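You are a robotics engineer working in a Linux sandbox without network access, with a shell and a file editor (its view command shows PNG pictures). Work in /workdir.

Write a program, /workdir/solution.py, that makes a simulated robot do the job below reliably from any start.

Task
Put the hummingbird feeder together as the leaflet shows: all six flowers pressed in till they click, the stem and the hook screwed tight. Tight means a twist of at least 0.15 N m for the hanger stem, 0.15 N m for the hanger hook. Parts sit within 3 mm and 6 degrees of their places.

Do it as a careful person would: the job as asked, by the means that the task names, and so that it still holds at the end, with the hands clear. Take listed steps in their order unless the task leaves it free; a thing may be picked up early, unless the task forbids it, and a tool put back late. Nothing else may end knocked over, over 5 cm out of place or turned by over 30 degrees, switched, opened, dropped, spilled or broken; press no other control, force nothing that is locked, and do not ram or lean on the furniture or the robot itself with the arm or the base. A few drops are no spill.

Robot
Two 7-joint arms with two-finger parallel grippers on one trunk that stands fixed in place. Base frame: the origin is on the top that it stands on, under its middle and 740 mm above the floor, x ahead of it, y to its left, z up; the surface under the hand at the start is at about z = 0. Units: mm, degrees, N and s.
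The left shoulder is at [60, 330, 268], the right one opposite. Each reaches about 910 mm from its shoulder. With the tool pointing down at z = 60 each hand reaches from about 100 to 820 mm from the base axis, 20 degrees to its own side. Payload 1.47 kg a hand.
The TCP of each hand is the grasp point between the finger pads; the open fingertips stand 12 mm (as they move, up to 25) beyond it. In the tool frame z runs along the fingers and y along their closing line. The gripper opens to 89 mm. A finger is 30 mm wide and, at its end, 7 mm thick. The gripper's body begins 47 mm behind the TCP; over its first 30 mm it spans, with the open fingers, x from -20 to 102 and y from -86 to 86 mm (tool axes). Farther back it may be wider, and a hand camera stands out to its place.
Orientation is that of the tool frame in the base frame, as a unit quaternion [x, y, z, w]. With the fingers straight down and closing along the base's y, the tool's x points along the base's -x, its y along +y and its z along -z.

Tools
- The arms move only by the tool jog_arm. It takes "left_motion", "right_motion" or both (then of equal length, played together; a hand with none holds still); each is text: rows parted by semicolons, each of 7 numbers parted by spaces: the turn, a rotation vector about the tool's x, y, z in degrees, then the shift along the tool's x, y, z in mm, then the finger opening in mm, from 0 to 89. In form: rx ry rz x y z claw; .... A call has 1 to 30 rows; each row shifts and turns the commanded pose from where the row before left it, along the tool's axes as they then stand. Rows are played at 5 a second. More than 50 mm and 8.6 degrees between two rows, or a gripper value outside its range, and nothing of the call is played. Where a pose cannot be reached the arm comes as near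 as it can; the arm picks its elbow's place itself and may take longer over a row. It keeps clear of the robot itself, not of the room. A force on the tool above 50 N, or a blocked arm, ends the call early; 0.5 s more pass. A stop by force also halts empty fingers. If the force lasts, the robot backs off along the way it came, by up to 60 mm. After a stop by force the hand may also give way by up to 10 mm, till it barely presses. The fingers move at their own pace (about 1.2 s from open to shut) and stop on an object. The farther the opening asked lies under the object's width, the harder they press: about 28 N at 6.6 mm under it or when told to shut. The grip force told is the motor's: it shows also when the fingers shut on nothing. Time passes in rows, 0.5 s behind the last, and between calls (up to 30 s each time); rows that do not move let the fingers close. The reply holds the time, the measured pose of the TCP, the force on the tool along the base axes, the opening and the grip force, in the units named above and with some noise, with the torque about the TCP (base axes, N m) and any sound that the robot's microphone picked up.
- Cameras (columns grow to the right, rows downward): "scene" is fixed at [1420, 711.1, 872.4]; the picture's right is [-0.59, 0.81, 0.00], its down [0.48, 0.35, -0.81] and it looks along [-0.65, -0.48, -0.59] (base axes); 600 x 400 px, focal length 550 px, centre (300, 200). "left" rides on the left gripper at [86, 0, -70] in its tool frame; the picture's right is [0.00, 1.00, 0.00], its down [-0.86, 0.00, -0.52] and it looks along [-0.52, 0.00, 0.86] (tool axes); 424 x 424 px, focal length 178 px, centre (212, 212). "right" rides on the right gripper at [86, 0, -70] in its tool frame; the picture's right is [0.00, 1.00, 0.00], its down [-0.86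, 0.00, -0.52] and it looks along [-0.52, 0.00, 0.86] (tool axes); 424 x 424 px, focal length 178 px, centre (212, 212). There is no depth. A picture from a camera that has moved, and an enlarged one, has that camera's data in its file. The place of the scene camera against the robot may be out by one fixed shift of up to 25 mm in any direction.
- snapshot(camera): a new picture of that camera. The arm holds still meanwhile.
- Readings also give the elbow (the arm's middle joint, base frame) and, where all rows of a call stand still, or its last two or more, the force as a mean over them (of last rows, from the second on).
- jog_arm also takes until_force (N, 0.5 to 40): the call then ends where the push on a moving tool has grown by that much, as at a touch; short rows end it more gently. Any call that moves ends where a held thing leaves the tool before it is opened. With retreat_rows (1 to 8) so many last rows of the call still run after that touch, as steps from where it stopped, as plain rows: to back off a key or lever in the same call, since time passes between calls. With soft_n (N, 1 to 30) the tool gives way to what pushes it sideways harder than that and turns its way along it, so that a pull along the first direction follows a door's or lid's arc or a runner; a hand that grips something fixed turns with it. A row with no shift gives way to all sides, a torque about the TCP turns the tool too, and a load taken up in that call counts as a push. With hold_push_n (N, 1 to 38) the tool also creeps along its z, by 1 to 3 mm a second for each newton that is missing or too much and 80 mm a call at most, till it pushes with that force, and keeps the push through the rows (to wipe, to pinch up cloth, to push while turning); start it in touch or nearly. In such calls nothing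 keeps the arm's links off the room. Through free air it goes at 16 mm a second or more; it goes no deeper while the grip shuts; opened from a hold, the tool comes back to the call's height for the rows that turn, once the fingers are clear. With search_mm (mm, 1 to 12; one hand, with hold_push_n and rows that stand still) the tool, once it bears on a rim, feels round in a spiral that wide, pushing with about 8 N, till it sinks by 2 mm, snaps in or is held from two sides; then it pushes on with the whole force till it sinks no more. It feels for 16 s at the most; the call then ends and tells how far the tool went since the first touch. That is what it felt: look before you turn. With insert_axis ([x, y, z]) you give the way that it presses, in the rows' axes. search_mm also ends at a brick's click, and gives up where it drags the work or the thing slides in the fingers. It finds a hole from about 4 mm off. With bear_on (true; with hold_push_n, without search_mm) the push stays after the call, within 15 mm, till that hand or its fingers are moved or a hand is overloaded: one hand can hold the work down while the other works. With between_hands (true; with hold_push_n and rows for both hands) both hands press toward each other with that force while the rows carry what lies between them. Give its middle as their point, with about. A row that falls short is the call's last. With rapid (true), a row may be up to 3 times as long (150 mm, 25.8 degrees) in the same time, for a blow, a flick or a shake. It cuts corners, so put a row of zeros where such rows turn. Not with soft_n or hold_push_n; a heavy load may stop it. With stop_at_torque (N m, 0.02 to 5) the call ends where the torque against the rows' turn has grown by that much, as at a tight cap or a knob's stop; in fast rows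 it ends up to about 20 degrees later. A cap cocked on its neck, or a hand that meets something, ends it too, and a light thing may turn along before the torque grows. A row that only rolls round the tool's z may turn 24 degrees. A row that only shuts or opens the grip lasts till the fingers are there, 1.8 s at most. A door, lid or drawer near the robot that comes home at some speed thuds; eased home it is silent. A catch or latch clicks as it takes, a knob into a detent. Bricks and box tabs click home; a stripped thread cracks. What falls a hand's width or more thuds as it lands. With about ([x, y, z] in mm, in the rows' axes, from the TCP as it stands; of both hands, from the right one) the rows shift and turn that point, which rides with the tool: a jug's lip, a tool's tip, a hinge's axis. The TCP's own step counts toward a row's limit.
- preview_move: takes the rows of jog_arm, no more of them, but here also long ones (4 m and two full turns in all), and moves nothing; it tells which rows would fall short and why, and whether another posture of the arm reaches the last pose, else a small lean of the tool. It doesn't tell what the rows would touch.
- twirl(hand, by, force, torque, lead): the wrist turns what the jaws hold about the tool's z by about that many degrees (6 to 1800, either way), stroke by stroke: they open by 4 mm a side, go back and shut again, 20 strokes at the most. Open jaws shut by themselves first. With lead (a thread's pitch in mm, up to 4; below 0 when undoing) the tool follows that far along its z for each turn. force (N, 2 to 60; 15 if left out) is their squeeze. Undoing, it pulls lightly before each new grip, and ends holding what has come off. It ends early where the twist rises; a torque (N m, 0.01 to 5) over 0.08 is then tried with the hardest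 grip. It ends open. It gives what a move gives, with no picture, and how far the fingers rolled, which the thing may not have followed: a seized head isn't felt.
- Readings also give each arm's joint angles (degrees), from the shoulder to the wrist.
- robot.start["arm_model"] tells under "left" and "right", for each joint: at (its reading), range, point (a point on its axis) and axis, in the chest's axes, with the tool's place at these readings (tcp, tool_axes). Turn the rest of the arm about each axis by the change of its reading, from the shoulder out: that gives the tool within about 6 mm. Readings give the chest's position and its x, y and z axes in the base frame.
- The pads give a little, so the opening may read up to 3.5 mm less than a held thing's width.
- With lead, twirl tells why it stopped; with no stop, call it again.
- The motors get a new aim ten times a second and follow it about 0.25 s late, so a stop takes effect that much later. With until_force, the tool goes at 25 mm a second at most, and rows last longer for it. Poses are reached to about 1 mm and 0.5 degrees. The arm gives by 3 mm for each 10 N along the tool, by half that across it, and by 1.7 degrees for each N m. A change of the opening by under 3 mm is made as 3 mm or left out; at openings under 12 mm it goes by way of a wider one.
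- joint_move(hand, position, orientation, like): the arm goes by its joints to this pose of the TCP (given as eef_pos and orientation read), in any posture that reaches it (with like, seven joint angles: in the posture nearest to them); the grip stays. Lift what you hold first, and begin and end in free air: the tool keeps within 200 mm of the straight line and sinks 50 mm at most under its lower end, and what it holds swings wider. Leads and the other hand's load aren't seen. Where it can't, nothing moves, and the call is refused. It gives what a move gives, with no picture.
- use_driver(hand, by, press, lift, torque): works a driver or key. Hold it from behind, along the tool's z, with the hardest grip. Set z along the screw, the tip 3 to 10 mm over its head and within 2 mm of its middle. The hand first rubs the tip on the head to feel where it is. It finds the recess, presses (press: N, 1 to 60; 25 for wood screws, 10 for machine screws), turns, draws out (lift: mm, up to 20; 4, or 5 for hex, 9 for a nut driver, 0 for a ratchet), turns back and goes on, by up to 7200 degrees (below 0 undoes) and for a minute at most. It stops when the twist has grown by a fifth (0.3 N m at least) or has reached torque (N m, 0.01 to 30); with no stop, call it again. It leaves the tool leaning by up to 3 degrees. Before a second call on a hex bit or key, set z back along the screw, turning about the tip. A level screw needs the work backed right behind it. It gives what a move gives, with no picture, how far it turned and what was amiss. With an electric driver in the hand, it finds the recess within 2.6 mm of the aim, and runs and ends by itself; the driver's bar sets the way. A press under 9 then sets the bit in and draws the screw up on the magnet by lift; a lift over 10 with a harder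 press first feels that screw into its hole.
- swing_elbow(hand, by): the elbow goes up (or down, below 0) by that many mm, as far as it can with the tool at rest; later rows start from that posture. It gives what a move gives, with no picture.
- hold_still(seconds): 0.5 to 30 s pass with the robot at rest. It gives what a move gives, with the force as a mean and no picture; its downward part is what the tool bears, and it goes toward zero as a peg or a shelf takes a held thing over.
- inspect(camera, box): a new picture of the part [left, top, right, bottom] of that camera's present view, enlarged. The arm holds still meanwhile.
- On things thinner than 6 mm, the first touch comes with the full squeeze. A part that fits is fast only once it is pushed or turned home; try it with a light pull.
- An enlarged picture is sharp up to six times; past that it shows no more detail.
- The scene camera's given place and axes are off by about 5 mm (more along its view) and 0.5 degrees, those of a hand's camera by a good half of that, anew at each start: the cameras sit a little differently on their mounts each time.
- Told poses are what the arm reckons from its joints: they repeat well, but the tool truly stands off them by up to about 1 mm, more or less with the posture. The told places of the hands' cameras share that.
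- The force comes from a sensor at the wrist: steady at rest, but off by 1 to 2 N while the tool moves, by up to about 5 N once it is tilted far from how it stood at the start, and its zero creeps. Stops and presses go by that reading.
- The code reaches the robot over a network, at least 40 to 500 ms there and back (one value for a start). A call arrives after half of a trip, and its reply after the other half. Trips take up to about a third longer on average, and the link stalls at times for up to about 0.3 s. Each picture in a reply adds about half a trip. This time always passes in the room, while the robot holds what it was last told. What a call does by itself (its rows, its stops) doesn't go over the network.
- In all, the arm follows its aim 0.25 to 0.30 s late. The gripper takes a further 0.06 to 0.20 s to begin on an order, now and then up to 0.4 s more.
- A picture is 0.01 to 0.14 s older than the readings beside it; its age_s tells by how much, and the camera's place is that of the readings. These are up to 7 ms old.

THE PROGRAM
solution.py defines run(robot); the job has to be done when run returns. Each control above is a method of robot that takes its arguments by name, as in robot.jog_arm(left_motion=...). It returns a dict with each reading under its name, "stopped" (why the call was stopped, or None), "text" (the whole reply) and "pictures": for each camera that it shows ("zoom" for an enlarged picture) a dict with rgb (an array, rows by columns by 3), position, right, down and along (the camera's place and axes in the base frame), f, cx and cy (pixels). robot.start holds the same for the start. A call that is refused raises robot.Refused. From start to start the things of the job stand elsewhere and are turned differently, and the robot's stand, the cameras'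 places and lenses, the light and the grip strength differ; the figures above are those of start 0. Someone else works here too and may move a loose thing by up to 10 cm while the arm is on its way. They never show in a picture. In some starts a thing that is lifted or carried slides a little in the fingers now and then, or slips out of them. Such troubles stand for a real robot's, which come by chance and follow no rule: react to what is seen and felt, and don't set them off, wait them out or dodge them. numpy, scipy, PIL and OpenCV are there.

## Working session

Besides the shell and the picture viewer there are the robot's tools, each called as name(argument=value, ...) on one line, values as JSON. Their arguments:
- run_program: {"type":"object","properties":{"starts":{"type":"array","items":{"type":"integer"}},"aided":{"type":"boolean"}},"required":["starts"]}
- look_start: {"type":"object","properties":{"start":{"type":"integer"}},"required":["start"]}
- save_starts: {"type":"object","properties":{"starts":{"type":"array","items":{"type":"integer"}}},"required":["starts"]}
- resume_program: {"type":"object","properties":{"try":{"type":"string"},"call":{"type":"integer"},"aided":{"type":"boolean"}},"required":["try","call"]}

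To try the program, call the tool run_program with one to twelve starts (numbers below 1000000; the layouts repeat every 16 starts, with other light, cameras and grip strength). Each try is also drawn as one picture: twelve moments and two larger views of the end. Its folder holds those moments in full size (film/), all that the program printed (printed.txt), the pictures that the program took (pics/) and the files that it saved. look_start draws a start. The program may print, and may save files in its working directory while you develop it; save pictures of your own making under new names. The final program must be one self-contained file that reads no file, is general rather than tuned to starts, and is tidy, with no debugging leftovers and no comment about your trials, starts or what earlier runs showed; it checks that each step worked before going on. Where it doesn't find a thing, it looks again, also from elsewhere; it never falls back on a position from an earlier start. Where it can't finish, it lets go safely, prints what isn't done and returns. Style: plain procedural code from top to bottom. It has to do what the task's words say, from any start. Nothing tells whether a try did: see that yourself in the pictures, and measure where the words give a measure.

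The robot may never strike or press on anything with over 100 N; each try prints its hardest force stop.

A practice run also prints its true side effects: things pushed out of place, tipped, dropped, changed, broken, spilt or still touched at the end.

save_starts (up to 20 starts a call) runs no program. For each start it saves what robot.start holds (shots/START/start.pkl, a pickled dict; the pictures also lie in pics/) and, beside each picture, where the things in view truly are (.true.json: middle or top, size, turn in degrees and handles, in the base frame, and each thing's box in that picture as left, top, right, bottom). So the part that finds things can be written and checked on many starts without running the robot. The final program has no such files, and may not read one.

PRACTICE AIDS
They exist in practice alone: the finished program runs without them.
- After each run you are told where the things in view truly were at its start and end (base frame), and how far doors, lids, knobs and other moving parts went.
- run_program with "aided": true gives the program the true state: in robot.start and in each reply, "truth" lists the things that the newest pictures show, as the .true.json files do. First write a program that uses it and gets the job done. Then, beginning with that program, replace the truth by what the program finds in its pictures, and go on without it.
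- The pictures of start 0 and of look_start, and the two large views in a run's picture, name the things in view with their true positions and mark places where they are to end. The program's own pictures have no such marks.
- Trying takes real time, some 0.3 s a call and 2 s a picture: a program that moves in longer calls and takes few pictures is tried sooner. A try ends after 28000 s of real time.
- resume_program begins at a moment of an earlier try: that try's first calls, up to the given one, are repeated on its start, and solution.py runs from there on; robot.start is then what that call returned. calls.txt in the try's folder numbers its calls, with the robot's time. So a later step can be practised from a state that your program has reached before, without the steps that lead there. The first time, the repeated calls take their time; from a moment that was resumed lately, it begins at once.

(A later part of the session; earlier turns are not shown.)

```bash
cd /workdir; cat src/a_head.py src/b_geom.py src/c_shapes.py src/d_fit.py
```

```text
"""Puts the hummingbird feeder together: cover, six flowers, stem, ant moat, hook.

Poses are 4 x 4 matrices in the base frame, in millimetres; angles are in degrees.
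A step that fails raises RuntimeError; the hands are then freed and the step is tried afresh.
"""
import heapq
from functools import cache
from itertools import product

import cv2
import numpy as np
from scipy import ndimage
from scipy.spatial.transform import Rotation

UP = np.array([0.0, 0.0, 1.0])
HANDS = ("left", "right")
OTHER = {"left": "right", "right": "left"}
CAMERA_PLACE = np.array([86.0, 0.0, -70.0])
CAMERA_AXES = np.array([[0.0, 1.0, 0.0], [-0.856, 0.0, -0.517], [-0.517, 0.0, 0.856]])

state = {}


# ---------------------------------------------------------------- geometry

def unit(v):
    return v / np.linalg.norm(v)


def wrap(degrees):
    return (degrees + 180) % 360 - 180


def turn(vector):
    """Rotation matrix of a rotation vector in degrees."""
    return cv2.Rodrigues(np.radians(np.asarray(vector, float)))[0]


def turn_vector(R):
    return Rotation.from_matrix(R).as_rotvec(degrees=True)


def angle(a, b):
    return np.degrees(np.arccos(np.clip(unit(a) @ unit(b), -1, 1)))


def bearing(v):
    return np.degrees(np.arctan2(v[1], v[0]))


def span(a, b):
    """Distance between two points, seen from above."""
    return np.hypot(*(a - b)[:2])


def pose(position=(0, 0, 0), R=np.eye(3)):
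    T = np.eye(4)
    T[:3, :3], T[:3, 3] = R, position
    return T


def inverse(T):
    return pose(-T[:3, :3].T @ T[:3, 3], T[:3, :3].T)


def shifted(T, by):
    return pose(T[:3, 3] + by, T[:3, :3])


def apply(T, points):
    return np.asarray(points, float) @ T[:3, :3].T + T[:3, 3]


def aim(heading, tilt=0.0):
    """Tool orientation: camera side toward `heading`, fingers raised that way by `tilt`."""
    return turn(UP * heading) @ turn([0, -tilt, 0]) @ np.diag([1.0, -1.0, -1.0])


def heading_of(T):
    return wrap(bearing(T[:3, 1]) + 90)


def backed(T, by):
    """A tool pose drawn back along its fingers."""
    return shifted(T, -by * T[:3, 2])


def upright(T):
    """A pose tipped the shortest way so that its z points up."""
    return pose(T[:3, 3], Rotation.align_vectors([UP], [T[:3, 2]])[0].as_matrix() @ T[:3, :3])


# ---------------------------------------------------------------- shapes of the parts
# A shape is a list of convex pieces. Its origin is the middle of its foot, its z its axis.

def lathe(profile, centre=(0.0, 0.0), sides=32):
    a = np.linspace(0, 2 * np.pi, sides, endpoint=False)
    return np.vstack([np.column_stack([centre[0] + r * np.cos(a), centre[1] + r * np.sin(a), 0 * a + z])
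                      for r, z in profile])


def circle(radius, count, first=0.0):
    a = np.radians(first) + np.arange(count) * 2 * np.pi / count
    return np.column_stack([radius * np.cos(a), radius * np.sin(a), 0 * a])


def wire(corners, radius):
    ball = lathe([(radius * np.cos(a), radius * np.sin(a)) for a in np.radians([-75, -40, 0, 40, 75])], sides=10)
    return [np.vstack([ball + a, ball + b]) for a, b in zip(corners, corners[1:])]


PETAL = [(4.9, 13.2), (7.7, 16.8), (8.4, 20.7), (6.3, 23.1)]
BOW = [(12.9 * np.sin(a), 0, 37.9 - 12.9 * np.cos(a)) for a in np.radians(np.linspace(43, 269, 8))]
SHAPES = {
    "flower": [lathe([(3.8, 0), (4.35, 0.6), (4.35, 10)]), lathe([(7.85, 8), (9.1, 14)])]
              + [lathe(PETAL, centre) for centre in circle(7.65, 5)],
    "hook": [lathe([(10.3, 0), (11, 0.7), (11, 10.5), (10.3, 11.2), (1.5, 15.5)])]
            + wire([(0, 0, 13.5), (0, 0, 21.6)] + BOW, 2.15),
    "moat": [lathe([(26.9, 3), (28, 27)], sides=48), lathe([(8, 0), (8, 30)])],
    "stem": [lathe([(12, 0), (12.8, 0.8), (12.8, 13.3), (12, 14.1)]), lathe([(9, 14), (5, 19)]),
             lathe([(5, 14), (5, 72)]), lathe([(10, 71.3), (10, 75.4)]), lathe([(2.8, 75), (2.8, 109.3), (1.8, 110.5)])],
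    "cover": [lathe([(80, 7), (80, 8.2), (76, 12.5)], sides=96)],
    "stud": [lathe([(2.8, -5.3), (2.8, -1.2), (1.8, 0)])],
    "dish": [lathe([(11.1, 4.2), (8, 35.8)]), lathe([(2.8, 35), (2.8, 58.6), (1.8, 59.8)])],
}
MIDDLES = {kind: (np.vstack(pieces).min(0) + np.vstack(pieces).max(0)) / 2 * UP for kind, pieces in SHAPES.items()}
MARKS = {"flower": [20.4 * UP], "cover": circle(54.1, 6) + 10.3 * UP}
GOLDEN = ("flower", "hook", "stem")
SCREWED = ("stem", "hook")
USUAL_AGREEMENT = {"flower": 0.95, "hook": 0.82, "stem": 0.79, "moat": 0.96}

# The room that a part takes, as rounded boxes: half length, half width, bottom, top.
BOUNDS = {
    "dish": [(76, 76, 0, 36), (9, 9, 0, 60)],
    "cover": [(105, 105, 0, 12.5), (16, 16, 0, 27)],
    "flower": [(16, 16, 13, 23), (9, 9, 0, 14)],
    "stem": [(13, 13, 0, 19), (10, 10, 0, 76), (4, 4, 0, 111)],
    "moat": [(28, 28, 0, 30)],
    "hook": [(11, 11, 0, 15), (15, 3, 20, 53)],
}

# Where a part can be gripped: height on its axis, width there, and how much less it is liked.
GRIPS = {
    "cover": [(21, 31, 0)],
    "flower": [(19, 29.5, 0), (4, 8.7, 6)],
    "stem": [(73.3, 20, 0), (7, 25.6, 0), (40, 10, 1)],
    "moat": [(19, 55.5, 0)],
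    "hook": [(38, 4.3, 0), (5.6, 22, 0)],
}

# Heights on the finished feeder, above the table.
COVER_FOOT, PLATE_TOP, DISH_STUD, STEM_FOOT, MOAT_FOOT, STEM_STUD = 27.0, 39.5, 59.8, 54.0, 129.4, 164.5

# The twist in N m that a screwed part must be seen to resist; the task asks for 0.15.
FIRM_TWIST = 0.24

# How far a pose may be off in a fit: along x, y, z and about them.
LOOSE = (9, 9, 9, 30, 30, 30)
STANDING = (9, 9, 0.02, 0.02, 0.02, 30)


# ---------------------------------------------------------------- fitting shapes to pictures

def project(view, points):
    local = (np.asarray(points, float) - view["origin"]) @ view["axes"].T
    return view["f"] * local[..., :2] / local[..., 2:] + view["centre"]


def ray(view, pixels):
    flat = (np.asarray(pixels, float) - view["centre"]) / view["f"]
    return np.concatenate([flat, np.ones_like(flat[..., :1])], -1) @ view["axes"]


def at_height(view, pixels, z):
    direction = ray(view, pixels)
    return view["origin"] + direction * (z - view["origin"][2]) / direction[..., 2:]


def scale_at(view, point):
    """Pixels per millimetre at a point."""
    return view["f"] / ((point - view["origin"]) @ view["axes"][2])


def sample(image, pixels):
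    pixels = np.ascontiguousarray(pixels, np.float32)
    return cv2.remap(image, pixels, None, cv2.INTER_LINEAR, borderMode=cv2.BORDER_REPLICATE)


def within(view, pixels, margin=0):
    height, width = view["rgb"].shape[:2]
    return ((pixels >= margin) & (pixels <= [width - 1 - margin, height - 1 - margin])).all(-1)


def silhouette(view, pieces, T):
    """Mask of a shape, and the hull of each of its convex pieces."""
    mask = np.zeros(view["rgb"].shape[:2], np.uint8)
    hulls = []
    for piece in pieces:
        points = apply(T, piece)
        if ((points - view["origin"]) @ view["axes"][2]).min() < 10:
            continue
        pixels = np.clip(project(view, points), -5000, 5000)
        order = cv2.convexHull(pixels.astype(np.float32), returnPoints=False)[:, 0]
        cv2.fillConvexPoly(mask, np.round(pixels[order] * 16).astype(np.int32), 1, shift=4)
        order = np.append(order, order[0])
        hulls.append((piece[order], pixels[order]))
    return mask, hulls


def outline(view, pieces, T):
    """Points on the outline of a shape: in its own frame, as pixels, and their normals."""
    mask, hulls = silhouette(view, pieces, T)
    found = [np.zeros((1, 5))]
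    for points, pixels in hulls:
        sides = np.diff(pixels, axis=0)
        lengths = np.linalg.norm(sides, axis=1) + 1e-9
        ends = np.cumsum(lengths)
        along = np.arange(0, ends[-1], 4.0)
        k = np.searchsorted(ends, along)
        back = ((ends[k] - along) / lengths[k])[:, None]
        normals = sides[k, ::-1] * [1, -1] / lengths[k, None]
        found.append(np.hstack([points[k] * back + points[k + 1] * (1 - back), normals]))
    points, normals = np.hsplit(np.vstack(found), [3])
    pixels = project(view, apply(T, points))
    keep = within(view, pixels, 4) & (sample(mask, (pixels + 2.5 * normals)[None])[0] == 0)
    keep[0] = False
    return points[keep], pixels[keep], normals[keep]


def find_edges(view, pixels, normals, reach):
    """Along each normal, the offset to the outermost place where the part's tint ends, and whether it does."""
    room = int(reach * view["scale"]) + 6
    steps = np.arange(-room, room + 1)
    lines = pixels[:, None] + normals[:, None] * steps[:, None]
    tints = sample(view["tint"], lines)
    inside, outside = tints[:, :-6], tints[:, 6:]
    change = np.linalg.norm(np.diff(sample(view["rgb"], lines), axis=1), axis=2)
    sharp = change[:, 2:-3] + change[:, 3:-2]
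    peak = sharp >= ndimage.maximum_filter1d(sharp, 5, axis=1)
    ends = peak & (inside > (1.0 if reach > 2 else 0.6)) & (outside < 0.85) & (inside - outside > 0.33)
    k = 2 * room - 3 - ends[:, ::-1].argmax(1)
    rows = np.arange(len(k))
    near = k[:, None] + np.arange(-3, 3)
    weight = change[rows[:, None], near] ** 3 + 1e-9
    offsets = (weight * (steps[near] + 0.5)).sum(1) / weight.sum(1)
    hidden = sample(view["hidden"], lines)[rows, k + 3] > 0
    return offsets, ends.any(1) & ~hidden & within(view, lines[rows, k], 3)


def sight_planes(view, pixel):
    """Normals of two planes that meet in the line of sight through a pixel."""
    return np.column_stack([np.eye(2), (view["centre"] - pixel) / view["f"]]) @ view["axes"]


def intersect(views, pixels):
    planes = [sight_planes(view, pixel) for view, pixel in zip(views, pixels)]
    levels = [plane @ view["origin"] for view, plane in zip(views, planes)]
    return np.linalg.lstsq(np.vstack(planes), np.concatenate(levels), rcond=None)[0]


def sighted_marks(view, kind, T, reach):
    """The marks of a part (holes, a flower's eye) that a picture shows: their numbers and pixels."""
    found = {}
    if angle(T[:3, 2], view["origin"] - T[:3, 3]) < 65:
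        for k, mark in enumerate(MARKS.get(kind, [])):
            for pixel in view["marks"]:
                if np.linalg.norm(pixel - project(view, apply(T, mark))) < reach * view["scale"]:
                    found[k] = pixel
    return found


def observations(view, kind, T, reach):
    """Points of a part, each with a plane through the camera that it should lie in, its miss and a weight."""
    points, pixels, normals = outline(view, SHAPES[kind], T)
    planes, weights = np.zeros((0, 3)), np.zeros(0)
    if len(points):
        offsets, good = find_edges(view, pixels, normals, reach)
        flat = (pixels + normals * offsets[:, None] - view["centre"]) / view["f"]
        planes = np.column_stack([normals, -(normals * flat).sum(1)]) @ view["axes"]
        points, planes, weights = points[good], planes[good], np.full(good.sum(), 300 / len(good))
    for k, pixel in sighted_marks(view, kind, T, reach + 2).items():
        points = np.vstack([points, MARKS[kind][k], MARKS[kind][k]])
        planes, weights = np.vstack([planes, sight_planes(view, pixel)]), np.append(weights, [80, 80])
    points, planes = apply(T, points), planes / np.linalg.norm(planes, axis=1, keepdims=True)
    miss = ((points - view["origin"]) * planes).sum(1)
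    return points, planes, miss, weights / (1 + (miss / max(0.25, reach / 2 - 0.3)) ** 2)


def refine(views, kind, T, spread=LOOSE, frame=np.eye(3), reach=5, calibrate=False):
    """Move a part until its outline and marks lie where the pictures show them.

    `spread` is how far it may be off along and about the axes of `frame`.
    With `calibrate`, the seat of the hand's camera is corrected along with it.
    """
    axes = np.kron(np.eye(2), frame)
    prior = np.diag(np.repeat([0, 0, 3.0 ** -2, 0.5 ** -2], 3))
    prior[:6, :6] = axes @ np.diag(np.power(spread, -2.0)) @ axes.T
    count = 12 if calibrate else 6
    moved = np.zeros(12)
    for width in np.maximum(reach * 0.75 ** np.arange(10), 1):
        pivot = apply(T, MIDDLES[kind])
        normal, pull = prior.copy(), -prior @ moved
        for view in views:
            points, planes, miss, weights = observations(view, kind, T, width)
            R = view["tool"][:3, :3]
            J = np.hstack([planes, np.radians(np.cross(points - pivot, planes)),
                           -planes @ R, np.radians(np.cross(planes, points - view["origin"])) @ R])
            normal += J.T @ (J * weights[:, None])
            pull -= J.T @ (weights * miss)
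        step = np.linalg.solve(normal[:count, :count], pull[:count])
        moved[:count] += step
        T = pose(pivot + step[:3], turn(step[3:6])) @ shifted(T, -pivot)
        if calibrate:
            state["mount"][views[0]["hand"]] += step[6:]
            views = [mounted(view) for view in views]
    return T


def agreement(views, kind, T):
    """How well a part at a pose covers its colour in the pictures, from 0 to 1."""
    shares = []
    for view in views:
        shape = silhouette(view, SHAPES[kind], T)[0]
        around = cv2.dilate(shape, np.ones((int(8 * view["scale"]) | 1,) * 2, np.uint8)) > 0
        either = ((shape > 0) | (view["mask"] & around)) & (view["hidden"] == 0)
        shares.append((view["mask"] & (shape > 0)).sum() / max(either.sum(), 0.3 * shape.sum(), 1))
    return float(np.mean(shares))


def lying_ways(kind):
    """Orientations in which a part may have come to rest."""
    leans, rolls = {"flower": ((0, 58, 90, 180), (0, 36)), "hook": ((0, 98), range(0, 360, 45)),
                    "moat": ((0, 25, 90, 180), (0,)), "stem": ((0, 15, 92), (0,))}[kind]
    return [turn(UP * way) @ turn([0, lean, 0]) @ turn(UP * roll) for lean in leans for roll in rolls
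            for way in range(0, 360 if lean % 180 else 1, 24)]


def coarse(view):
    """A picture at a quarter of its size, with a map that is positive on the colour sought."""
    signs = np.where(view["hidden"] > 0, 0, view["mask"] - 0.5).astype(np.float32)
    return dict(view, f=view["f"] / 4, centre=(view["centre"] - 1.5) / 4, rgb=view["rgb"][::4, ::4],
                signs=cv2.resize(signs, None, fx=0.25, fy=0.25, interpolation=cv2.INTER_AREA))


def identify(views, kind, point):
    """The pose of a part near a point from two close pictures, and how well it agrees with them."""
    small = [coarse(view) for view in views]
    guesses = []
    for R in lying_ways(kind):
        T = pose(point - R @ MIDDLES[kind], R)
        pixels = []
        for view in small:
            shape = silhouette(view, SHAPES[kind], T)[0].astype(np.float32)
            room = int(22 * view["scale"] / 4)
            scores = cv2.matchTemplate(np.pad(view["signs"], room), shape, cv2.TM_CCORR)
            pixels.append(project(view, point) + cv2.minMaxLoc(scores)[3] - room)
        T = shifted(T, intersect(small, pixels) - point)
        guesses.append((sum((silhouette(view, SHAPES[kind], T)[0] * view["signs"]).sum() for view in small), T))
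    guesses = [T for _, T in sorted(guesses, key=lambda guess: -guess[0])]
    standing = next(T for T in guesses if T[2, 2] > 0.99)

    def merit(T):
        return agreement(views, kind, T) + sum(0.04 * len(sighted_marks(view, kind, T, 1)) for view in views)

    T = max((refine(views, kind, T) for T in [standing] + guesses[:4]), key=merit)
    T = max((refine(views, kind, T @ pose(R=turn(UP * roll))) for roll in (0, -24, 24)), key=merit)
    return T, agreement(views, kind, T)
```

```bash
cd /workdir; cat src/e_room.py src/f_arm.py
```

```text
# ---------------------------------------------------------------- keeping clear of things

def block(T, low, high, rounding=0.0):
    """An obstacle: a box between two corners in the frame T, its upright edges rounded."""
    low, high = np.array(low, float), np.array(high, float)
    return inverse(T @ pose((low + high) / 2)), (high - low) / 2, rounding


def distances(points, blocks):
    """For each point, its distance from the nearest obstacle; below zero inside one."""
    nearest = np.full(len(points), 999.0)
    for T, half, rounding in blocks:
        x, y, z = (np.abs(apply(T, points)) - half + [rounding, rounding, 0]).T
        side = np.hypot(np.maximum(x, 0), np.maximum(y, 0)) + np.minimum(np.maximum(x, y), 0) - rounding
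        gap = np.hypot(np.maximum(side, 0), np.maximum(z, 0)) + np.minimum(np.maximum(side, z), 0)
        nearest = np.minimum(nearest, gap)
    return nearest


def floor(z):
    return block(pose(), (-2000, -2000, -500), (2000, 2000, z))


def leaflet_face():
    return block(state["fixtures"]["leaflet"] @ pose(R=turn([0, -25, 0])), (-25, -215, 0), (2, 215, 295))


def part_blocks(kind, T):
    return [block(T, (-x, -y, low), (x, y, high), y) for x, y, low, high in BOUNDS[kind]]


def obstacles(skip=None):
    """Everything known to be on the table, but for one part."""
    blocks = [floor(0)]
    if "leaflet" in state["fixtures"]:
        blocks.append(leaflet_face())
    if "board" in state["fixtures"]:
        board = state["fixtures"]["board"]
        blocks.append(block(board, (-165, -140, 0), (165, 140, 10)))
        blocks += [block(board, (x, -100, 0), (x + 30, 100, 24)) for x in (25, 95)]
        blocks += [block(board, (-75, y - 5, 0), (-65, y + 5, 24), 5) for y in (-85, 90)]
    for part in state["parts"]:
        if part is not skip:
            blocks += part_blocks(part["kind"], part["pose"])
    return blocks


def finger_reach(opening):
    """How far the fingertips stand beyond the TCP."""
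    return np.sqrt(55 ** 2 - (opening / 2 - 9) ** 2) - 30


def hand_boxes(opening):
    """The fingers, the gripper's body, its camera and its plug, as boxes in the tool frame."""
    tip, y = finger_reach(opening), opening / 2
    finger = [(15, y, y + 7, tip - 6, tip), (15, y, y + 13, tip - 37, tip - 6),
              (17, y, y + 32, tip - 55, tip - 37), (22, y, y + 52, -80, tip - 55)]
    boxes = [((-x, min(side * a, side * b), low), (x, max(side * a, side * b), high))
             for x, a, b, low, high in finger for side in (-1, 1)]
    return boxes + [((-24, -55, -80), (24, 55, -47)), ((-42, -55, -150), (42, 55, -77)),
                    ((20, -26, -100), (107, 26, -52)), ((-60, -30, -120), (-37, 30, -76))]


def hand_blocks(T, opening):
    return [block(T, low, high) for low, high in hand_boxes(opening)]


@cache
def hand_points(opening):
    """Points over the hand, close together on the fingertips."""
    points = []
    for k, (low, high) in enumerate(hand_boxes(opening)):
        step = 8 if k < 4 else 28
        points += product(*[np.linspace(a, b, int((b - a) / step) + 2) for a, b in zip(low, high)])
    return np.array(points)


def laden_points(hand):
    """Points over a hand and over what it holds."""
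    held = state["held"][hand]
    if held is None:
        return hand_points(state["claw"][hand])
    corners = np.vstack([lathe([(x, low), (x, high)], sides=12) for x, _, low, high in BOUNDS[held["kind"]]])
    return np.vstack([hand_points(held["width"]), apply(held["pose"], corners)])


# ---------------------------------------------------------------- the arms

def chain(hand, joints):
    """Axes and points of an arm's joints, and the pose of its tool."""
    arm = state["arms"][hand]
    R, offset = np.eye(3), state["chest"]
    axes, points = [], []
    for axis, point, change in zip(arm["axis"], arm["point"], joints - arm["at"]):
        axes.append(R @ axis)
        points.append(R @ point + offset)
        R = R @ turn(axis * change)
        offset = points[-1] - R @ point
    return np.array(axes), np.array(points), pose(R @ arm["tcp"] + offset, R @ arm["tool_axes"].T)


def shoulder(hand):
    return state["arms"][hand]["point"][0] + state["chest"]


def converge(hand, T, joints, caution=1):
    """Joint angles near the given ones that reach T well inside their ranges; None if there are none."""
    low, high = state["arms"][hand]["range"].T
    low, high = low + caution * np.array([8, 8, 8, 25, 8, 8, 12]), high - caution * np.array([8, 8, 8, 12, 8, 8, 12])
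    freedom = np.array([1, 1, 0.15, 1, 1, 1, 2.0])
    for _ in range(25):
        axes, points, now = chain(hand, joints)
        error = np.concatenate([(T[:3, 3] - now[:3, 3]) / 5, np.degrees(cv2.Rodrigues(T[:3, :3] @ now[:3, :3].T)[0][:, 0])])
        if np.abs(error).max() < 0.1:
            return joints
        J = np.vstack([np.radians(np.cross(axes, now[:3, 3] - points).T) / 5, axes.T]) * freedom
        step = freedom * (J.T @ np.linalg.solve(J @ J.T + 0.002 * np.eye(6), error))
        joints = np.clip(joints + step * min(1, 30 / np.abs(step).max()), low, high)
    return None


def posture(hand, T):
    """The most comfortable joint angles for a tool pose; None if it is out of reach."""
    wrist = T[:3, 3] - 247 * T[:3, 2] - shoulder(hand)
    if np.linalg.norm(wrist) > 725:
        return None
    side = 1 if hand == "left" else -1
    lean = T[:3, 2] @ np.cross(UP, unit(wrist * [1, 1, 0]))
    roll = wrap(heading_of(T) - bearing(wrist))
    for twist in (0, 70, -70) if abs(lean) > 0.3 else (0,):
        seed = np.array([-side * bearing(wrist), 20, 0, 110, twist, 45, side * roll])
        joints = converge(hand, T, seed)
        if joints is not None and abs(joints[2]) < 45 and abs(joints[4]) < 125:
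            return joints
    return None


def clearance(hand, joints, points, blocks):
    """The least distance from the obstacles of an arm and of points that ride on its tool."""
    _, hinges, T = chain(hand, joints)
    links = np.vstack([np.linspace(hinges[a], hinges[b], 8) for a, b in ((0, 2), (2, 3), (3, 4), (4, 6))])
    gaps = distances(np.vstack([links, apply(T, points)]), blocks)
    return min(gaps[:len(links)].min() - 62, gaps[len(links):].min())


def raised(T, points, level):
    """A tool pose lifted until its points are above a level."""
    return shifted(T, UP * max(0, level - apply(T, points)[:, 2].min()))


def workable(hand, T, blocks):
    """Whether an arm can come down on a pose from above without touching anything."""
    body = hand_points(30)[hand_points(30)[:, 2] < -45]
    for stage in (T, raised(T, hand_points(30), 135)):
        joints = posture(hand, stage)
        if joints is None or clearance(hand, joints, body, blocks) < 6:
            return False
    return True


def command(name, **arguments):
    """Call the robot and keep its readings."""
    reply = getattr(state["robot"], name)(**arguments)
    if "time" in reply:
        state["reading"] = reply
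    return reply


def read(hand, name):
    return np.array(state["reading"][f"{hand}_{name}"], float)


def tool(hand):
    return pose(read(hand, "eef_pos"), Rotation.from_quat(read(hand, "orientation")).as_matrix())


def play(hand, rows, loaded=False, **options):
    """Play rows of (turn, shift) and keep track of the commanded pose; tell why they were cut short, if so.

    While `loaded`, the tool is meant to stand off its commanded pose, pressing on something.
    """
    for first in range(0, len(rows), 30):
        batch = rows[first:first + 30]
        text = "; ".join(" ".join(f"{v:.3f}" for v in [*row, state["claw"][hand]]) for row in batch)
        stopped = command("jog_arm", **{hand + "_motion": text}, **options)["stopped"]
        aimed, now = state["aimed"][hand], tool(hand)
        for row in batch:
            aimed = aimed @ pose(row[3:], turn(row[:3]))
        gap, twist = now[:3, 3] - aimed[:3, 3], turn_vector(now[:3, :3] @ aimed[:3, :3].T)
        astray = np.linalg.norm(gap) > 1.5 or np.linalg.norm(twist) > 1.2
        share = 1.0 if stopped else 0.0 if loaded else 1.0 if astray else 0.1
        state["aimed"][hand] = pose(aimed[:3, 3] + share * gap, turn(share * twist) @ aimed[:3, :3])
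        if stopped:
            return stopped
    return None


def glide(hand, goal, step=30.0, **options):
    """Move the tool on a straight line to a pose."""
    start = state["aimed"][hand]
    shift = goal[:3, 3] - start[:3, 3]
    spin = turn_vector(start[:3, :3].T @ goal[:3, :3])
    count = int(max(np.linalg.norm(shift) / step, np.linalg.norm(spin) / 7)) + 1
    rows = [np.concatenate([spin, (start[:3, :3] @ turn(spin * k / count)).T @ shift]) / count for k in range(count)]
    return play(hand, rows + [np.zeros(6)], **options)


def slide(hand, shift, step=30.0, **options):
    """Shift the tool without turning it."""
    return glide(hand, shifted(state["aimed"][hand], shift), step, **options)


def move(hand, goal, step=30.0, **options):
    """Glide to a pose with nothing in the way."""
    stopped = glide(hand, goal, step, **options)
    if stopped:
        raise RuntimeError(f"the {hand} hand was stopped: {stopped}")


def set_claw(hand, opening):
    """Drive the fingers to an opening and tell where they stopped."""
    state["claw"][hand] = float(np.clip(opening, 0, 89))
    play(hand, [np.zeros(6)] * 2)
    return float(read(hand, "grip_width"))


def swing(hand, T, joints, splits=2):
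    """Go by the joints to a pose; in halves if the robot refuses the whole way."""
    try:
        stopped = command("joint_move", hand=hand, position=T[:3, 3].tolist(), like=joints.tolist(),
                          orientation=Rotation.from_matrix(T[:3, :3]).as_quat().tolist())["stopped"]
    except state["robot"].Refused:
        if not splits:
            return move(hand, T)
        half = (read(hand, "joint angles") + joints) / 2
        swing(hand, chain(hand, half)[2], half, splits - 1)
        return swing(hand, T, joints, splits - 1)
    state["aimed"][hand] = tool(hand) if stopped else T
    if stopped:
        raise RuntimeError(f"the {hand} arm was stopped: {stopped}")


def route(hand, goal):
    """Poses and postures that lead from above the tool to above a goal, clear of everything."""
    points, start = laden_points(hand), state["aimed"][hand]
    blocks = obstacles() + hand_blocks(tool(OTHER[hand]), state["claw"][OTHER[hand]])
    between = (start[:3, 3] + goal[:3, 3]) / 2
    outward = bearing(between - shoulder(hand))
    detours = [[]] + [[pose(shoulder(hand) + turn(UP * outward) @ [far, 0, 70], aim(outward, 25))] for far in (560, 660)]
    best = (0, None)
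    for detour, first, last in product(detours, (135, 200, 260), (135, 200, 260)):
        poses = [raised(start, points, first), *detour, raised(goal, points, last)]
        postures = [converge(hand, poses[0], read(hand, "joint angles"), 0)] + [posture(hand, T) for T in poses[1:]]
        if all(joints is not None for joints in postures):
            gap = min(clearance(hand, joints, points, blocks)
                      for a, b in zip(postures, postures[1:]) for joints in np.linspace(a, b, 14)[1:-1])
            if gap > best[0]:
                best = (gap, list(zip(poses, postures)))
            if gap > 12:
                break
    if best[1] is None:
        raise RuntimeError(f"the {hand} arm has no free way")
    return best[1]


def travel(hand, goal):
    """Rise, swing across and come straight down on a pose."""
    (above, _), *stages = route(hand, goal)
    if above[2, 3] > state["aimed"][hand][2, 3] + 2:
        move(hand, above)
    for T, joints in stages:
        swing(hand, T, joints)
    if state["aimed"][hand][2, 3] > goal[2, 3] + 0.5:
        move(hand, goal, 25)


def park(hand):
    """Take a hand out to its own side, clear of the work."""
    place = np.array([330.0, np.sign(shoulder(hand)[1]) * 520, 300.0])
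    if np.linalg.norm(state["aimed"][hand][:3, 3] - place) > 20:
        travel(hand, pose(place, aim(bearing(place - shoulder(hand)))))
```

```bash
cd /workdir; cat src/g_see.py src/h_survey.py
```

```text
# ---------------------------------------------------------------- pictures

def mounted(view):
    """Set the place of a hand's picture from the tool's pose and the camera's measured seat."""
    T, error = view["tool"], state["mount"][view["hand"]]
    view["origin"] = apply(T, CAMERA_PLACE + error[:3])
    view["axes"] = CAMERA_AXES @ (T[:3, :3] @ turn(error[3:])).T
    return view


def as_view(hand, picture):
    rgb = cv2.GaussianBlur((picture["rgb"] / state["white"][hand]).astype(np.float32), (0, 0), 0.7)
    centre = np.array([picture["cx"], picture["cy"]]) - 0.5
    return mounted({"hand": hand, "tool": tool(hand), "rgb": rgb, "f": picture["f"], "centre": centre})


def snapshot(hand):
    return as_view(hand, command("snapshot", camera=hand)["pictures"][hand])


def close_up(hand, point, size):
    """An enlarged picture, `size` millimetres across, of the place round a point."""
    view = as_view(hand, state["robot"].start["pictures"][hand])
    half = np.clip(size / 2 * scale_at(view, point), 35, 211)
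    middle = np.clip(project(view, point), half, 2 * view["centre"] - half)
    box = np.round(np.concatenate([middle - half, middle + half])).astype(int).tolist()
    return as_view(hand, command("inspect", camera=hand, box=box)["pictures"]["zoom"])


def tint(rgb, kind):
    """How much each pixel has of the colour of a kind of part; from 1 on it counts as that colour."""
    r, g, b = np.moveaxis(rgb + 3, -1, 0)
    if kind == "moat":
        return np.log(g / np.maximum(r, 0.9 * b)) / 0.25
    red = np.log(r / np.maximum(g, b)) / 0.75
    if kind == "cover":
        return red
    golden = np.log(g / b) / 0.69 * (g < 1.15 * r) * (r > 20)
    return np.maximum(red, golden) if kind == "dish" else golden


def blobs(mask):
    """Labels of the connected parts of a mask, and for each its number, middle and area."""
    count, labels, stats, middles = cv2.connectedComponentsWithStats(mask.astype(np.uint8))
    return labels, [(k, middles[k], stats[k, 4]) for k in range(1, count)]


def cover_holes(view):
    """Pixels of the middles of the holes through the cover."""
    scale = view["scale"]
    redness = np.clip(view["rgb"][..., 0] - view["rgb"][..., 1:].max(2), 0, 255).astype(np.uint8)
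    around = cv2.medianBlur(redness, int(20 * scale) | 1)
    labels, gaps = blobs((redness < 0.4 * around) & (around > 25))
    found = []
    for k, middle, area in gaps:
        if 15 < area / scale ** 2 < 160 and within(view, middle, 6 * scale):
            spread = np.sqrt(np.linalg.eigvalsh(np.cov(np.nonzero(labels == k))))
            if area > 0.93 * 4 * np.pi * spread.prod() and 6 < 4 * spread[1] / scale < 15:
                found.append(middle)
    return found


def flower_eyes(view, mask):
    """Pixels of the dark middles of flowers."""
    scale = view["scale"]
    light = np.minimum(view["rgb"].max(2), 255).astype(np.uint8)
    dark = mask & (light < 0.55 * cv2.medianBlur(light, int(8 * scale) | 1)) & (tint(view["rgb"], "flower") < 1.2)
    return [middle for _, middle, area in blobs(dark)[1] if 3 < area / scale ** 2 < 26]


def disc(view, size):
    return cv2.getStructuringElement(cv2.MORPH_ELLIPSE, (int(size * view["scale"]) | 1,) * 2)


def coloured(view, tints, gap):
    """Where a picture has a colour, without specks and with gaps under `gap` square millimetres filled."""
    mask = cv2.morphologyEx((tints > 1).astype(np.uint8), cv2.MORPH_CLOSE, disc(view, 1))
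    mask = cv2.morphologyEx(mask, cv2.MORPH_OPEN, disc(view, 1)) > 0
    labels, gaps = blobs(~mask)
    return mask | np.isin(labels, [k for k, _, area in gaps if area < gap * view["scale"] ** 2])


def prepared(view, kind, point, skip=None, margin=1):
    """A picture with the maps that the fit of a part near a point needs.

    The hand counts as hiding things, and so do other parts than `skip` that could be mistaken for it.
    """
    view = dict(view, scale=scale_at(view, point), tint=tint(view["rgb"], kind))
    mask = coloured(view, view["tint"], 2500 if kind == "moat" else 150)
    hidden = (view["rgb"].max(2) < 60) & (np.ptp(view["rgb"], axis=2) < 14) & ~mask
    hidden[max(0, int(view["centre"][1] + 0.69 * view["f"])):] = True
    for part in state["parts"]:
        if part is not skip and part["kind"] in (("moat",) if kind == "moat" else GOLDEN):
            hidden |= cv2.dilate(silhouette(view, SHAPES[part["kind"]], part["pose"])[0], disc(view, 2 * margin)) > 0
    marks = flower_eyes(view, mask) if kind == "flower" else []
    if kind == "cover":
        golden = (tint(view["rgb"], "flower") > 1) & (view["tint"] < 1) | (tint(view["rgb"], "moat") > 1)
        golden = cv2.morphologyEx(coloured(view, 2 * golden, 150).astype(np.uint8), cv2.MORPH_CLOSE, disc(view, 12))
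        labels, patches = blobs(golden)
        view["heads"] = [middle for _, middle, area in patches if area > 350 * view["scale"] ** 2]
        others = np.isin(labels, [k for k, _, area in patches if area > 150 * view["scale"] ** 2]).astype(np.uint8)
        others = cv2.dilate(others, disc(view, 3))
        hidden |= others > 0
        marks = [pixel for pixel in cover_holes(view) if not sample(others, [[pixel]])]
    return dict(view, mask=mask & ~hidden, hidden=hidden.astype(np.float32), marks=marks)


def middle_of(part):
    return apply(part["pose"], MIDDLES[part["kind"]])


def portrait(hand, part):
    """A prepared close picture of a part where it is thought to be."""
    size = np.linalg.norm(np.ptp(np.vstack(SHAPES[part["kind"]]), axis=0)) + 25
    return prepared(close_up(hand, middle_of(part), size), part["kind"], middle_of(part), part)


def viewpoint(hand, point, offset, roll=0, tilts=(0, 12, 24, 36, 48, 60, -12, -24)):
    """A pose of a hand at which a point lies at `offset` in its tool frame, tilted no more than it must be."""
    blocks = obstacles()
    for share, tilt in product((1, 0.6), tilts):
        R = aim(bearing(point - shoulder(hand)), tilt) @ turn(UP * roll * share)
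        T = pose(point - R @ offset, R)
        if distances(apply(T, laden_points(hand)), blocks).min() > 10 and workable(hand, T, blocks):
            return T
    return None


def look_from(hand, *view):
    T = viewpoint(hand, *view)
    if T is None:
        raise RuntimeError(f"the {hand} hand cannot look there")
    park(OTHER[hand])
    travel(hand, T)


# ---------------------------------------------------------------- finding the peg board and the leaflet

def table_grid(z):
    x, y = np.meshgrid(np.arange(100, 900, 2.0), np.arange(-760, 760, 2.0), indexing="ij")
    return np.dstack([x, y, 0 * x + z])


def seen_from_above(view, z):
    """A picture laid on the table at a height, and where it shows anything."""
    grid = table_grid(z)
    pixels = project(view, grid)
    colours = sample(view["rgb"], pixels) + 1
    shown = within(view, pixels) & (pixels[..., 1] < 335) & ((grid - view["origin"]) @ view["axes"][2] > 0)
    return colours, shown & (colours.max(2) > 0.4 * np.median(colours[shown].max(1)))


def whiteness(view, z):
    """A map of the table: 1 where it is white, -1 where it is wood, 0 where it is not seen."""
    colours, shown = seen_from_above(view, z)
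    blue = np.log(colours[..., 2] / colours[..., 0])
    return np.clip((blue - np.percentile(blue[shown], 25) - 0.27) / 0.1, -1, 1) * shown


def balance(view):
    """Learn a camera's colour cast from the white things on the table."""
    colours = seen_from_above(view, 10)[0]
    white = np.median(colours[(whiteness(view, 10) > 0.9) & (colours.max(2) < 250)], axis=0)
    state["white"][view["hand"]] *= white / white.mean()


def match_patches(chart, patches):
    """The pose at which rectangles (x from, x to, y from, y to, value) fit a map best, and how well."""
    x, y = np.meshgrid(*2 * [np.arange(-240, 241, 2.0)], indexing="ij")
    pattern = np.zeros(x.shape, np.float32)
    for x0, x1, y0, y1, value in patches:
        pattern[(x > x0) & (x < x1) & (y > y0) & (y < y1)] = value
    best = (0, pose())
    for yaw in range(-30, 31):
        turned = cv2.warpAffine(pattern, cv2.getRotationMatrix2D((120, 120), yaw, 1), pattern.shape)
        scores = cv2.filter2D(chart, -1, turned, borderType=cv2.BORDER_CONSTANT) / np.abs(pattern).sum()
        place = np.unravel_index(scores.argmax(), scores.shape)
        if scores[place] > best[0]:
            best = (scores[place], pose([100 + 2 * place[0], 2 * place[1] - 760, 0], turn(UP * yaw)))
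    return best


def find_fixtures(views):
    """Find the peg board and the foot of the leaflet in wide pictures."""
    board = [(-177, 177, -152, 152, -1), (-165, 165, -140, 140, 1), (-153, 153, -128, 128, 0),
             (15, 135, -110, 110, 0.3), (29, 51, -96, 96, -1), (99, 121, -96, 96, -1)]
    leaflet = [(-16, 16, -237, 237, -1), (-16, 0, -213, 213, 1)]
    for name, z, patches in (("board", 10, board), ("leaflet", 0, leaflet)):
        chart = np.clip(sum(whiteness(view, z) for view in views), -1, 1).astype(np.float32)
        if name == "leaflet":
            chart[table_grid(0)[..., 0] > 520] = 0
        score, T = match_patches(chart, patches)
        if score > 0.4:
            state["fixtures"][name] = T


def survey():
    """Look over the whole table with both hands: find the peg board, the leaflet, the cover and the dish."""
    for x in (540, 480, 590):
        views = []
        for hand, tilt, places in (("left", 15, (350, 110)), ("right", 5, (-90, -330))):
            park(OTHER[hand])
            set_claw(hand, 89)
            for y in places:
                travel(hand, pose([x, y, 300], aim(0, tilt + (x > 540) * 10)))
                views.append(snapshot(hand))
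            balance(views[-1])
        find_fixtures(views)
        if len(state["fixtures"]) == 2 and spot_red_parts(views):
            return
    raise RuntimeError("the peg board, the leaflet, the cover and the dish are not all to be seen")


# ---------------------------------------------------------------- finding the dish and the cover

def known(kind, fitted=None):
    """The known parts of a kind; only those on the feeder, or only the loose ones, if asked."""
    return [part for part in state["parts"] if part["kind"] == kind and fitted in (None, part["fitted"])]


def remember(kind, T, fitted=False):
    state["parts"].append({"kind": kind, "pose": T, "fitted": fitted})
    return state["parts"][-1]


def forget(parts):
    state["parts"] = [part for part in state["parts"] if all(part is not gone for gone in parts)]


def relocate(part, T):
    """Note a part's new pose; what is fitted to it goes along."""
    change = T @ inverse(part["pose"])
    for other in state["parts"]:
        if other is part or (other["fitted"] and part["fitted"]):
            other["pose"] = change @ other["pose"]


def on_table(view, pixel):
    """Whether a pixel shows the table within reach, rather than the leaflet or the room."""
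    point = at_height(view, pixel, 20)
    sight = np.linspace(view["origin"], point, 60)
    return 200 < point[0] < 850 and abs(point[1]) < 700 and distances(sight, [leaflet_face()]).min() > 6


def red_places(view, kind):
    """Where a wide picture shows the cover, or the dish's red post, each with its radius."""
    red = (tint(view["rgb"], "cover") > 1).astype(np.uint8)
    circles = []
    for contour in cv2.findContours(red, cv2.RETR_EXTERNAL, cv2.CHAIN_APPROX_NONE)[0]:
        if cv2.contourArea(contour) > 12 and on_table(view, contour[:, 0].mean(0)):
            middle, radius = cv2.minEnclosingCircle(at_height(view, contour[:, 0], 24)[:, :2].astype(np.float32))
            circles.append((np.array([*middle, 0.0]), radius, cv2.contourArea(contour)))
    covers = [(place, area) for place, radius, area in circles if 60 < radius < 130]
    posts = [(place, area) for place, radius, area in circles
             if 6 < radius < 32 and all(span(place, cover) > 130 for cover, _ in covers)]
    return covers if kind == "cover" else posts


def spot_red_parts(views):
    """Note roughly where the cover and the dish are; tell whether both were seen."""
    for kind in ("cover",) if known("cover", True) else ("cover", "dish"):
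        places = [found for view in views for found in red_places(view, kind)]
        if kind == "dish":
            places = [found for found in places if span(found[0], known("cover")[0]["pose"][:3, 3]) > 130]
        if not places:
            return False
        part = (known(kind) or [remember(kind, pose(UP * 10 * (kind == "cover")), kind == "dish")])[0]
        place = max(places, key=lambda found: found[1])[0]
        relocate(part, pose(place + UP * part["pose"][2, 3], part["pose"][:3, :3]))
    return True


def square_up(view, T):
    """Turn the cover's pose so that its holes lie at the holes and flowers in a picture."""
    seen = [at_height(view, pixel, T[2, 3] + z) for name, z in (("marks", 10), ("heads", 22)) for pixel in view[name]]
    phases = [np.exp(6j * np.radians(bearing(point))) for point in apply(inverse(T), np.reshape(seen, (-1, 3)))
              if abs(np.hypot(*point[:2]) - 54) < 12]
    return T @ pose(R=turn(UP * np.degrees(np.angle(sum(phases))) / 6))


def locate(hand, part):
    """Measure where the dish or the cover stands, following it if it has been moved; return the picture."""
    kind = part["kind"]
    for roll in (0, 60, -60):
        look_from(hand, middle_of(part), (-10, 0, 180), roll)
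        for wide in (False, True):
            T = part["pose"]
            if wide:
                places = [place for place, _ in red_places(snapshot(hand), kind)] or [T[:3, 3] * [1, 1, 0]]
                T = pose(min(places, key=lambda place: span(place, T[:3, 3])) + UP * T[2, 3], T[:3, :3])
            view = portrait(hand, dict(part, pose=T))
            T = refine([view], kind, square_up(view, T) if kind == "cover" else T, STANDING, reach=10)
            if agreement([view], kind, T) > 0.72:
                relocate(part, refine([view], kind, square_up(view, T) if kind == "cover" else T, STANDING, reach=3))
                return view
    raise RuntimeError(f"the {kind} is not where it was")


def calibrate(hand, cover):
    """Measure how a hand's camera sits on its mount, from pictures of the cover from four sides."""
    views = []
    for offset, roll, tilts in (((0, 50, 150), 0, (35, 48, 24, 12)), ((0, 0, 150), 110, (0, 12, 24, 36, 48)),
                                ((0, 0, 150), -110, (0, 12, 24, 36, 48)), ((0, -25, 90), -20, (0, 12, 24, 36, 48))):
        look_from(hand, middle_of(cover), offset, roll, tilts)
        views.append(portrait(hand, cover))
    T = refine(views, "cover", cover["pose"], (9, 9, 1, 0.03, 0.03, 30), reach=8, calibrate=True)
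    views = [mounted(view) for view in views]
    if min(agreement([view], "cover", T) for view in views) < 0.65:
        state["mount"][hand] = np.zeros(6)
        raise RuntimeError("the cover moved while it was being measured")
    relocate(cover, T)
    state["calibrated"].add(hand)


# ---------------------------------------------------------------- finding the small parts

def strangers(view):
    """Pixels of the patches of a picture's colour that no known part explains, the largest first."""
    patches = blobs(cv2.morphologyEx(view["mask"].astype(np.uint8), cv2.MORPH_CLOSE, disc(view, 9)))[1]
    return [pixel for _, pixel, area in sorted(patches, key=lambda patch: -patch[2])
            if area > 110 * view["scale"] ** 2 and on_table(view, pixel)]


def examine(hand, colour, point):
    """Look closely from two sides at a patch of colour, and remember the part that it proves to be."""
    views, pixels = [], []
    for roll in (50, -50):
        T = viewpoint(hand, point, (0, 0, 150), roll)
        if T is None:
            return
        travel(hand, T)
        view = prepared(close_up(hand, point, 150), colour, point)
        near = sorted(strangers(view), key=lambda pixel: np.linalg.norm(pixel - project(view, point)))
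        if not near:
            return
        views.append(view)
        pixels.append(near[0])
    kinds = ["moat"] if colour == "moat" else [kind for kind in GOLDEN if kind == "flower" or not known(kind, True)]
    best = (0.78, None, None)
    for middle, kind in product((intersect(views, pixels), point), kinds):
        if best[0] < 0.93 and span(middle, point) < 70 and -5 < middle[2] < 200:
            T, share = identify(views, kind, middle)
            best = max(best, (share / USUAL_AGREEMENT[kind], kind, T), key=lambda fit: fit[0])
    _, kind, T = best
    if kind:
        forget([] if kind == "flower" else known(kind, False))
        remember(kind, T)


def take_stock(hand, view, centre):
    """Forget the loose parts that a picture shows to be gone, and examine what is new in it."""
    for part in [part for kind in USUAL_AGREEMENT for part in known(kind, False)]:
        seen = prepared(view, part["kind"], centre, part)
        shape = (silhouette(seen, SHAPES[part["kind"]], part["pose"])[0] > 0) & (seen["hidden"] == 0)
        if shape.sum() > 200 * seen["scale"] ** 2 and seen["mask"][shape].mean() < 0.15:
            forget([part])
    for colour in ("flower", "moat"):
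        visited = []
        while len(visited) < 14:
            places = [at_height(view, pixel, 22) for pixel in strangers(prepared(view, colour, centre, margin=5))]
            places = [place for place in places if all(span(place, other) > 6 for other in visited)]
            if not places:
                break
            visited.append(places[0])
            examine(hand, colour, places[0])


def find(kind):
    """The loose parts of a kind: looked for round the peg board first, then all over the table."""
    board, feeder = state["fixtures"]["board"][:3, 3], known("dish")[0]["pose"][:3, 3]
    for hand, centre in (("left", board), ("right", feeder), ("left", board + [-90, 130, 0]), ("left", board + [80, 100, 0]),
                         ("right", np.array([540.0, -420.0, 0.0])), ("right", (board + feeder) / 2)):
        set_claw(hand, 89)
        look_from(hand, centre + 20 * UP, (-70, 0, 290))
        take_stock(hand, close_up(hand, centre, 540), centre)
        if known(kind, False):
            return known(kind, False)
    raise RuntimeError(f"no loose {kind} is to be seen")


def open_holes(hand):
    """Look at the cover on the dish, note the flowers that stand in it, and return the holes seen open."""
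    cover = known("cover")[0]
    forget(known("flower", True))
    view = locate(hand, cover)
    holes, seen = apply(cover["pose"], circle(54.1, 6) + 12.5 * UP), sighted_marks(view, "cover", cover["pose"], 3)
    for hole in [hole for k, hole in enumerate(holes) if k not in seen]:
        forget([part for part in known("flower", False) if span(middle_of(part), hole) < 30])
        flowers = prepared(view, "flower", hole)
        fits = [refine([flowers], "flower", pose(hole - 7 * UP, turn(UP * roll)), (3, 3, 0.02, 0.02, 0.02, 30), reach=5)
                for roll in (0, 24, 48)]
        T = max(fits, key=lambda T: agreement([flowers], "flower", T))
        if agreement([flowers], "flower", T) > 0.83 and span(T[:3, 3], hole) < 3.5:
            remember("flower", T, True)
    take_stock(hand, view, middle_of(cover))
    return [holes[k] for k in seen]
```

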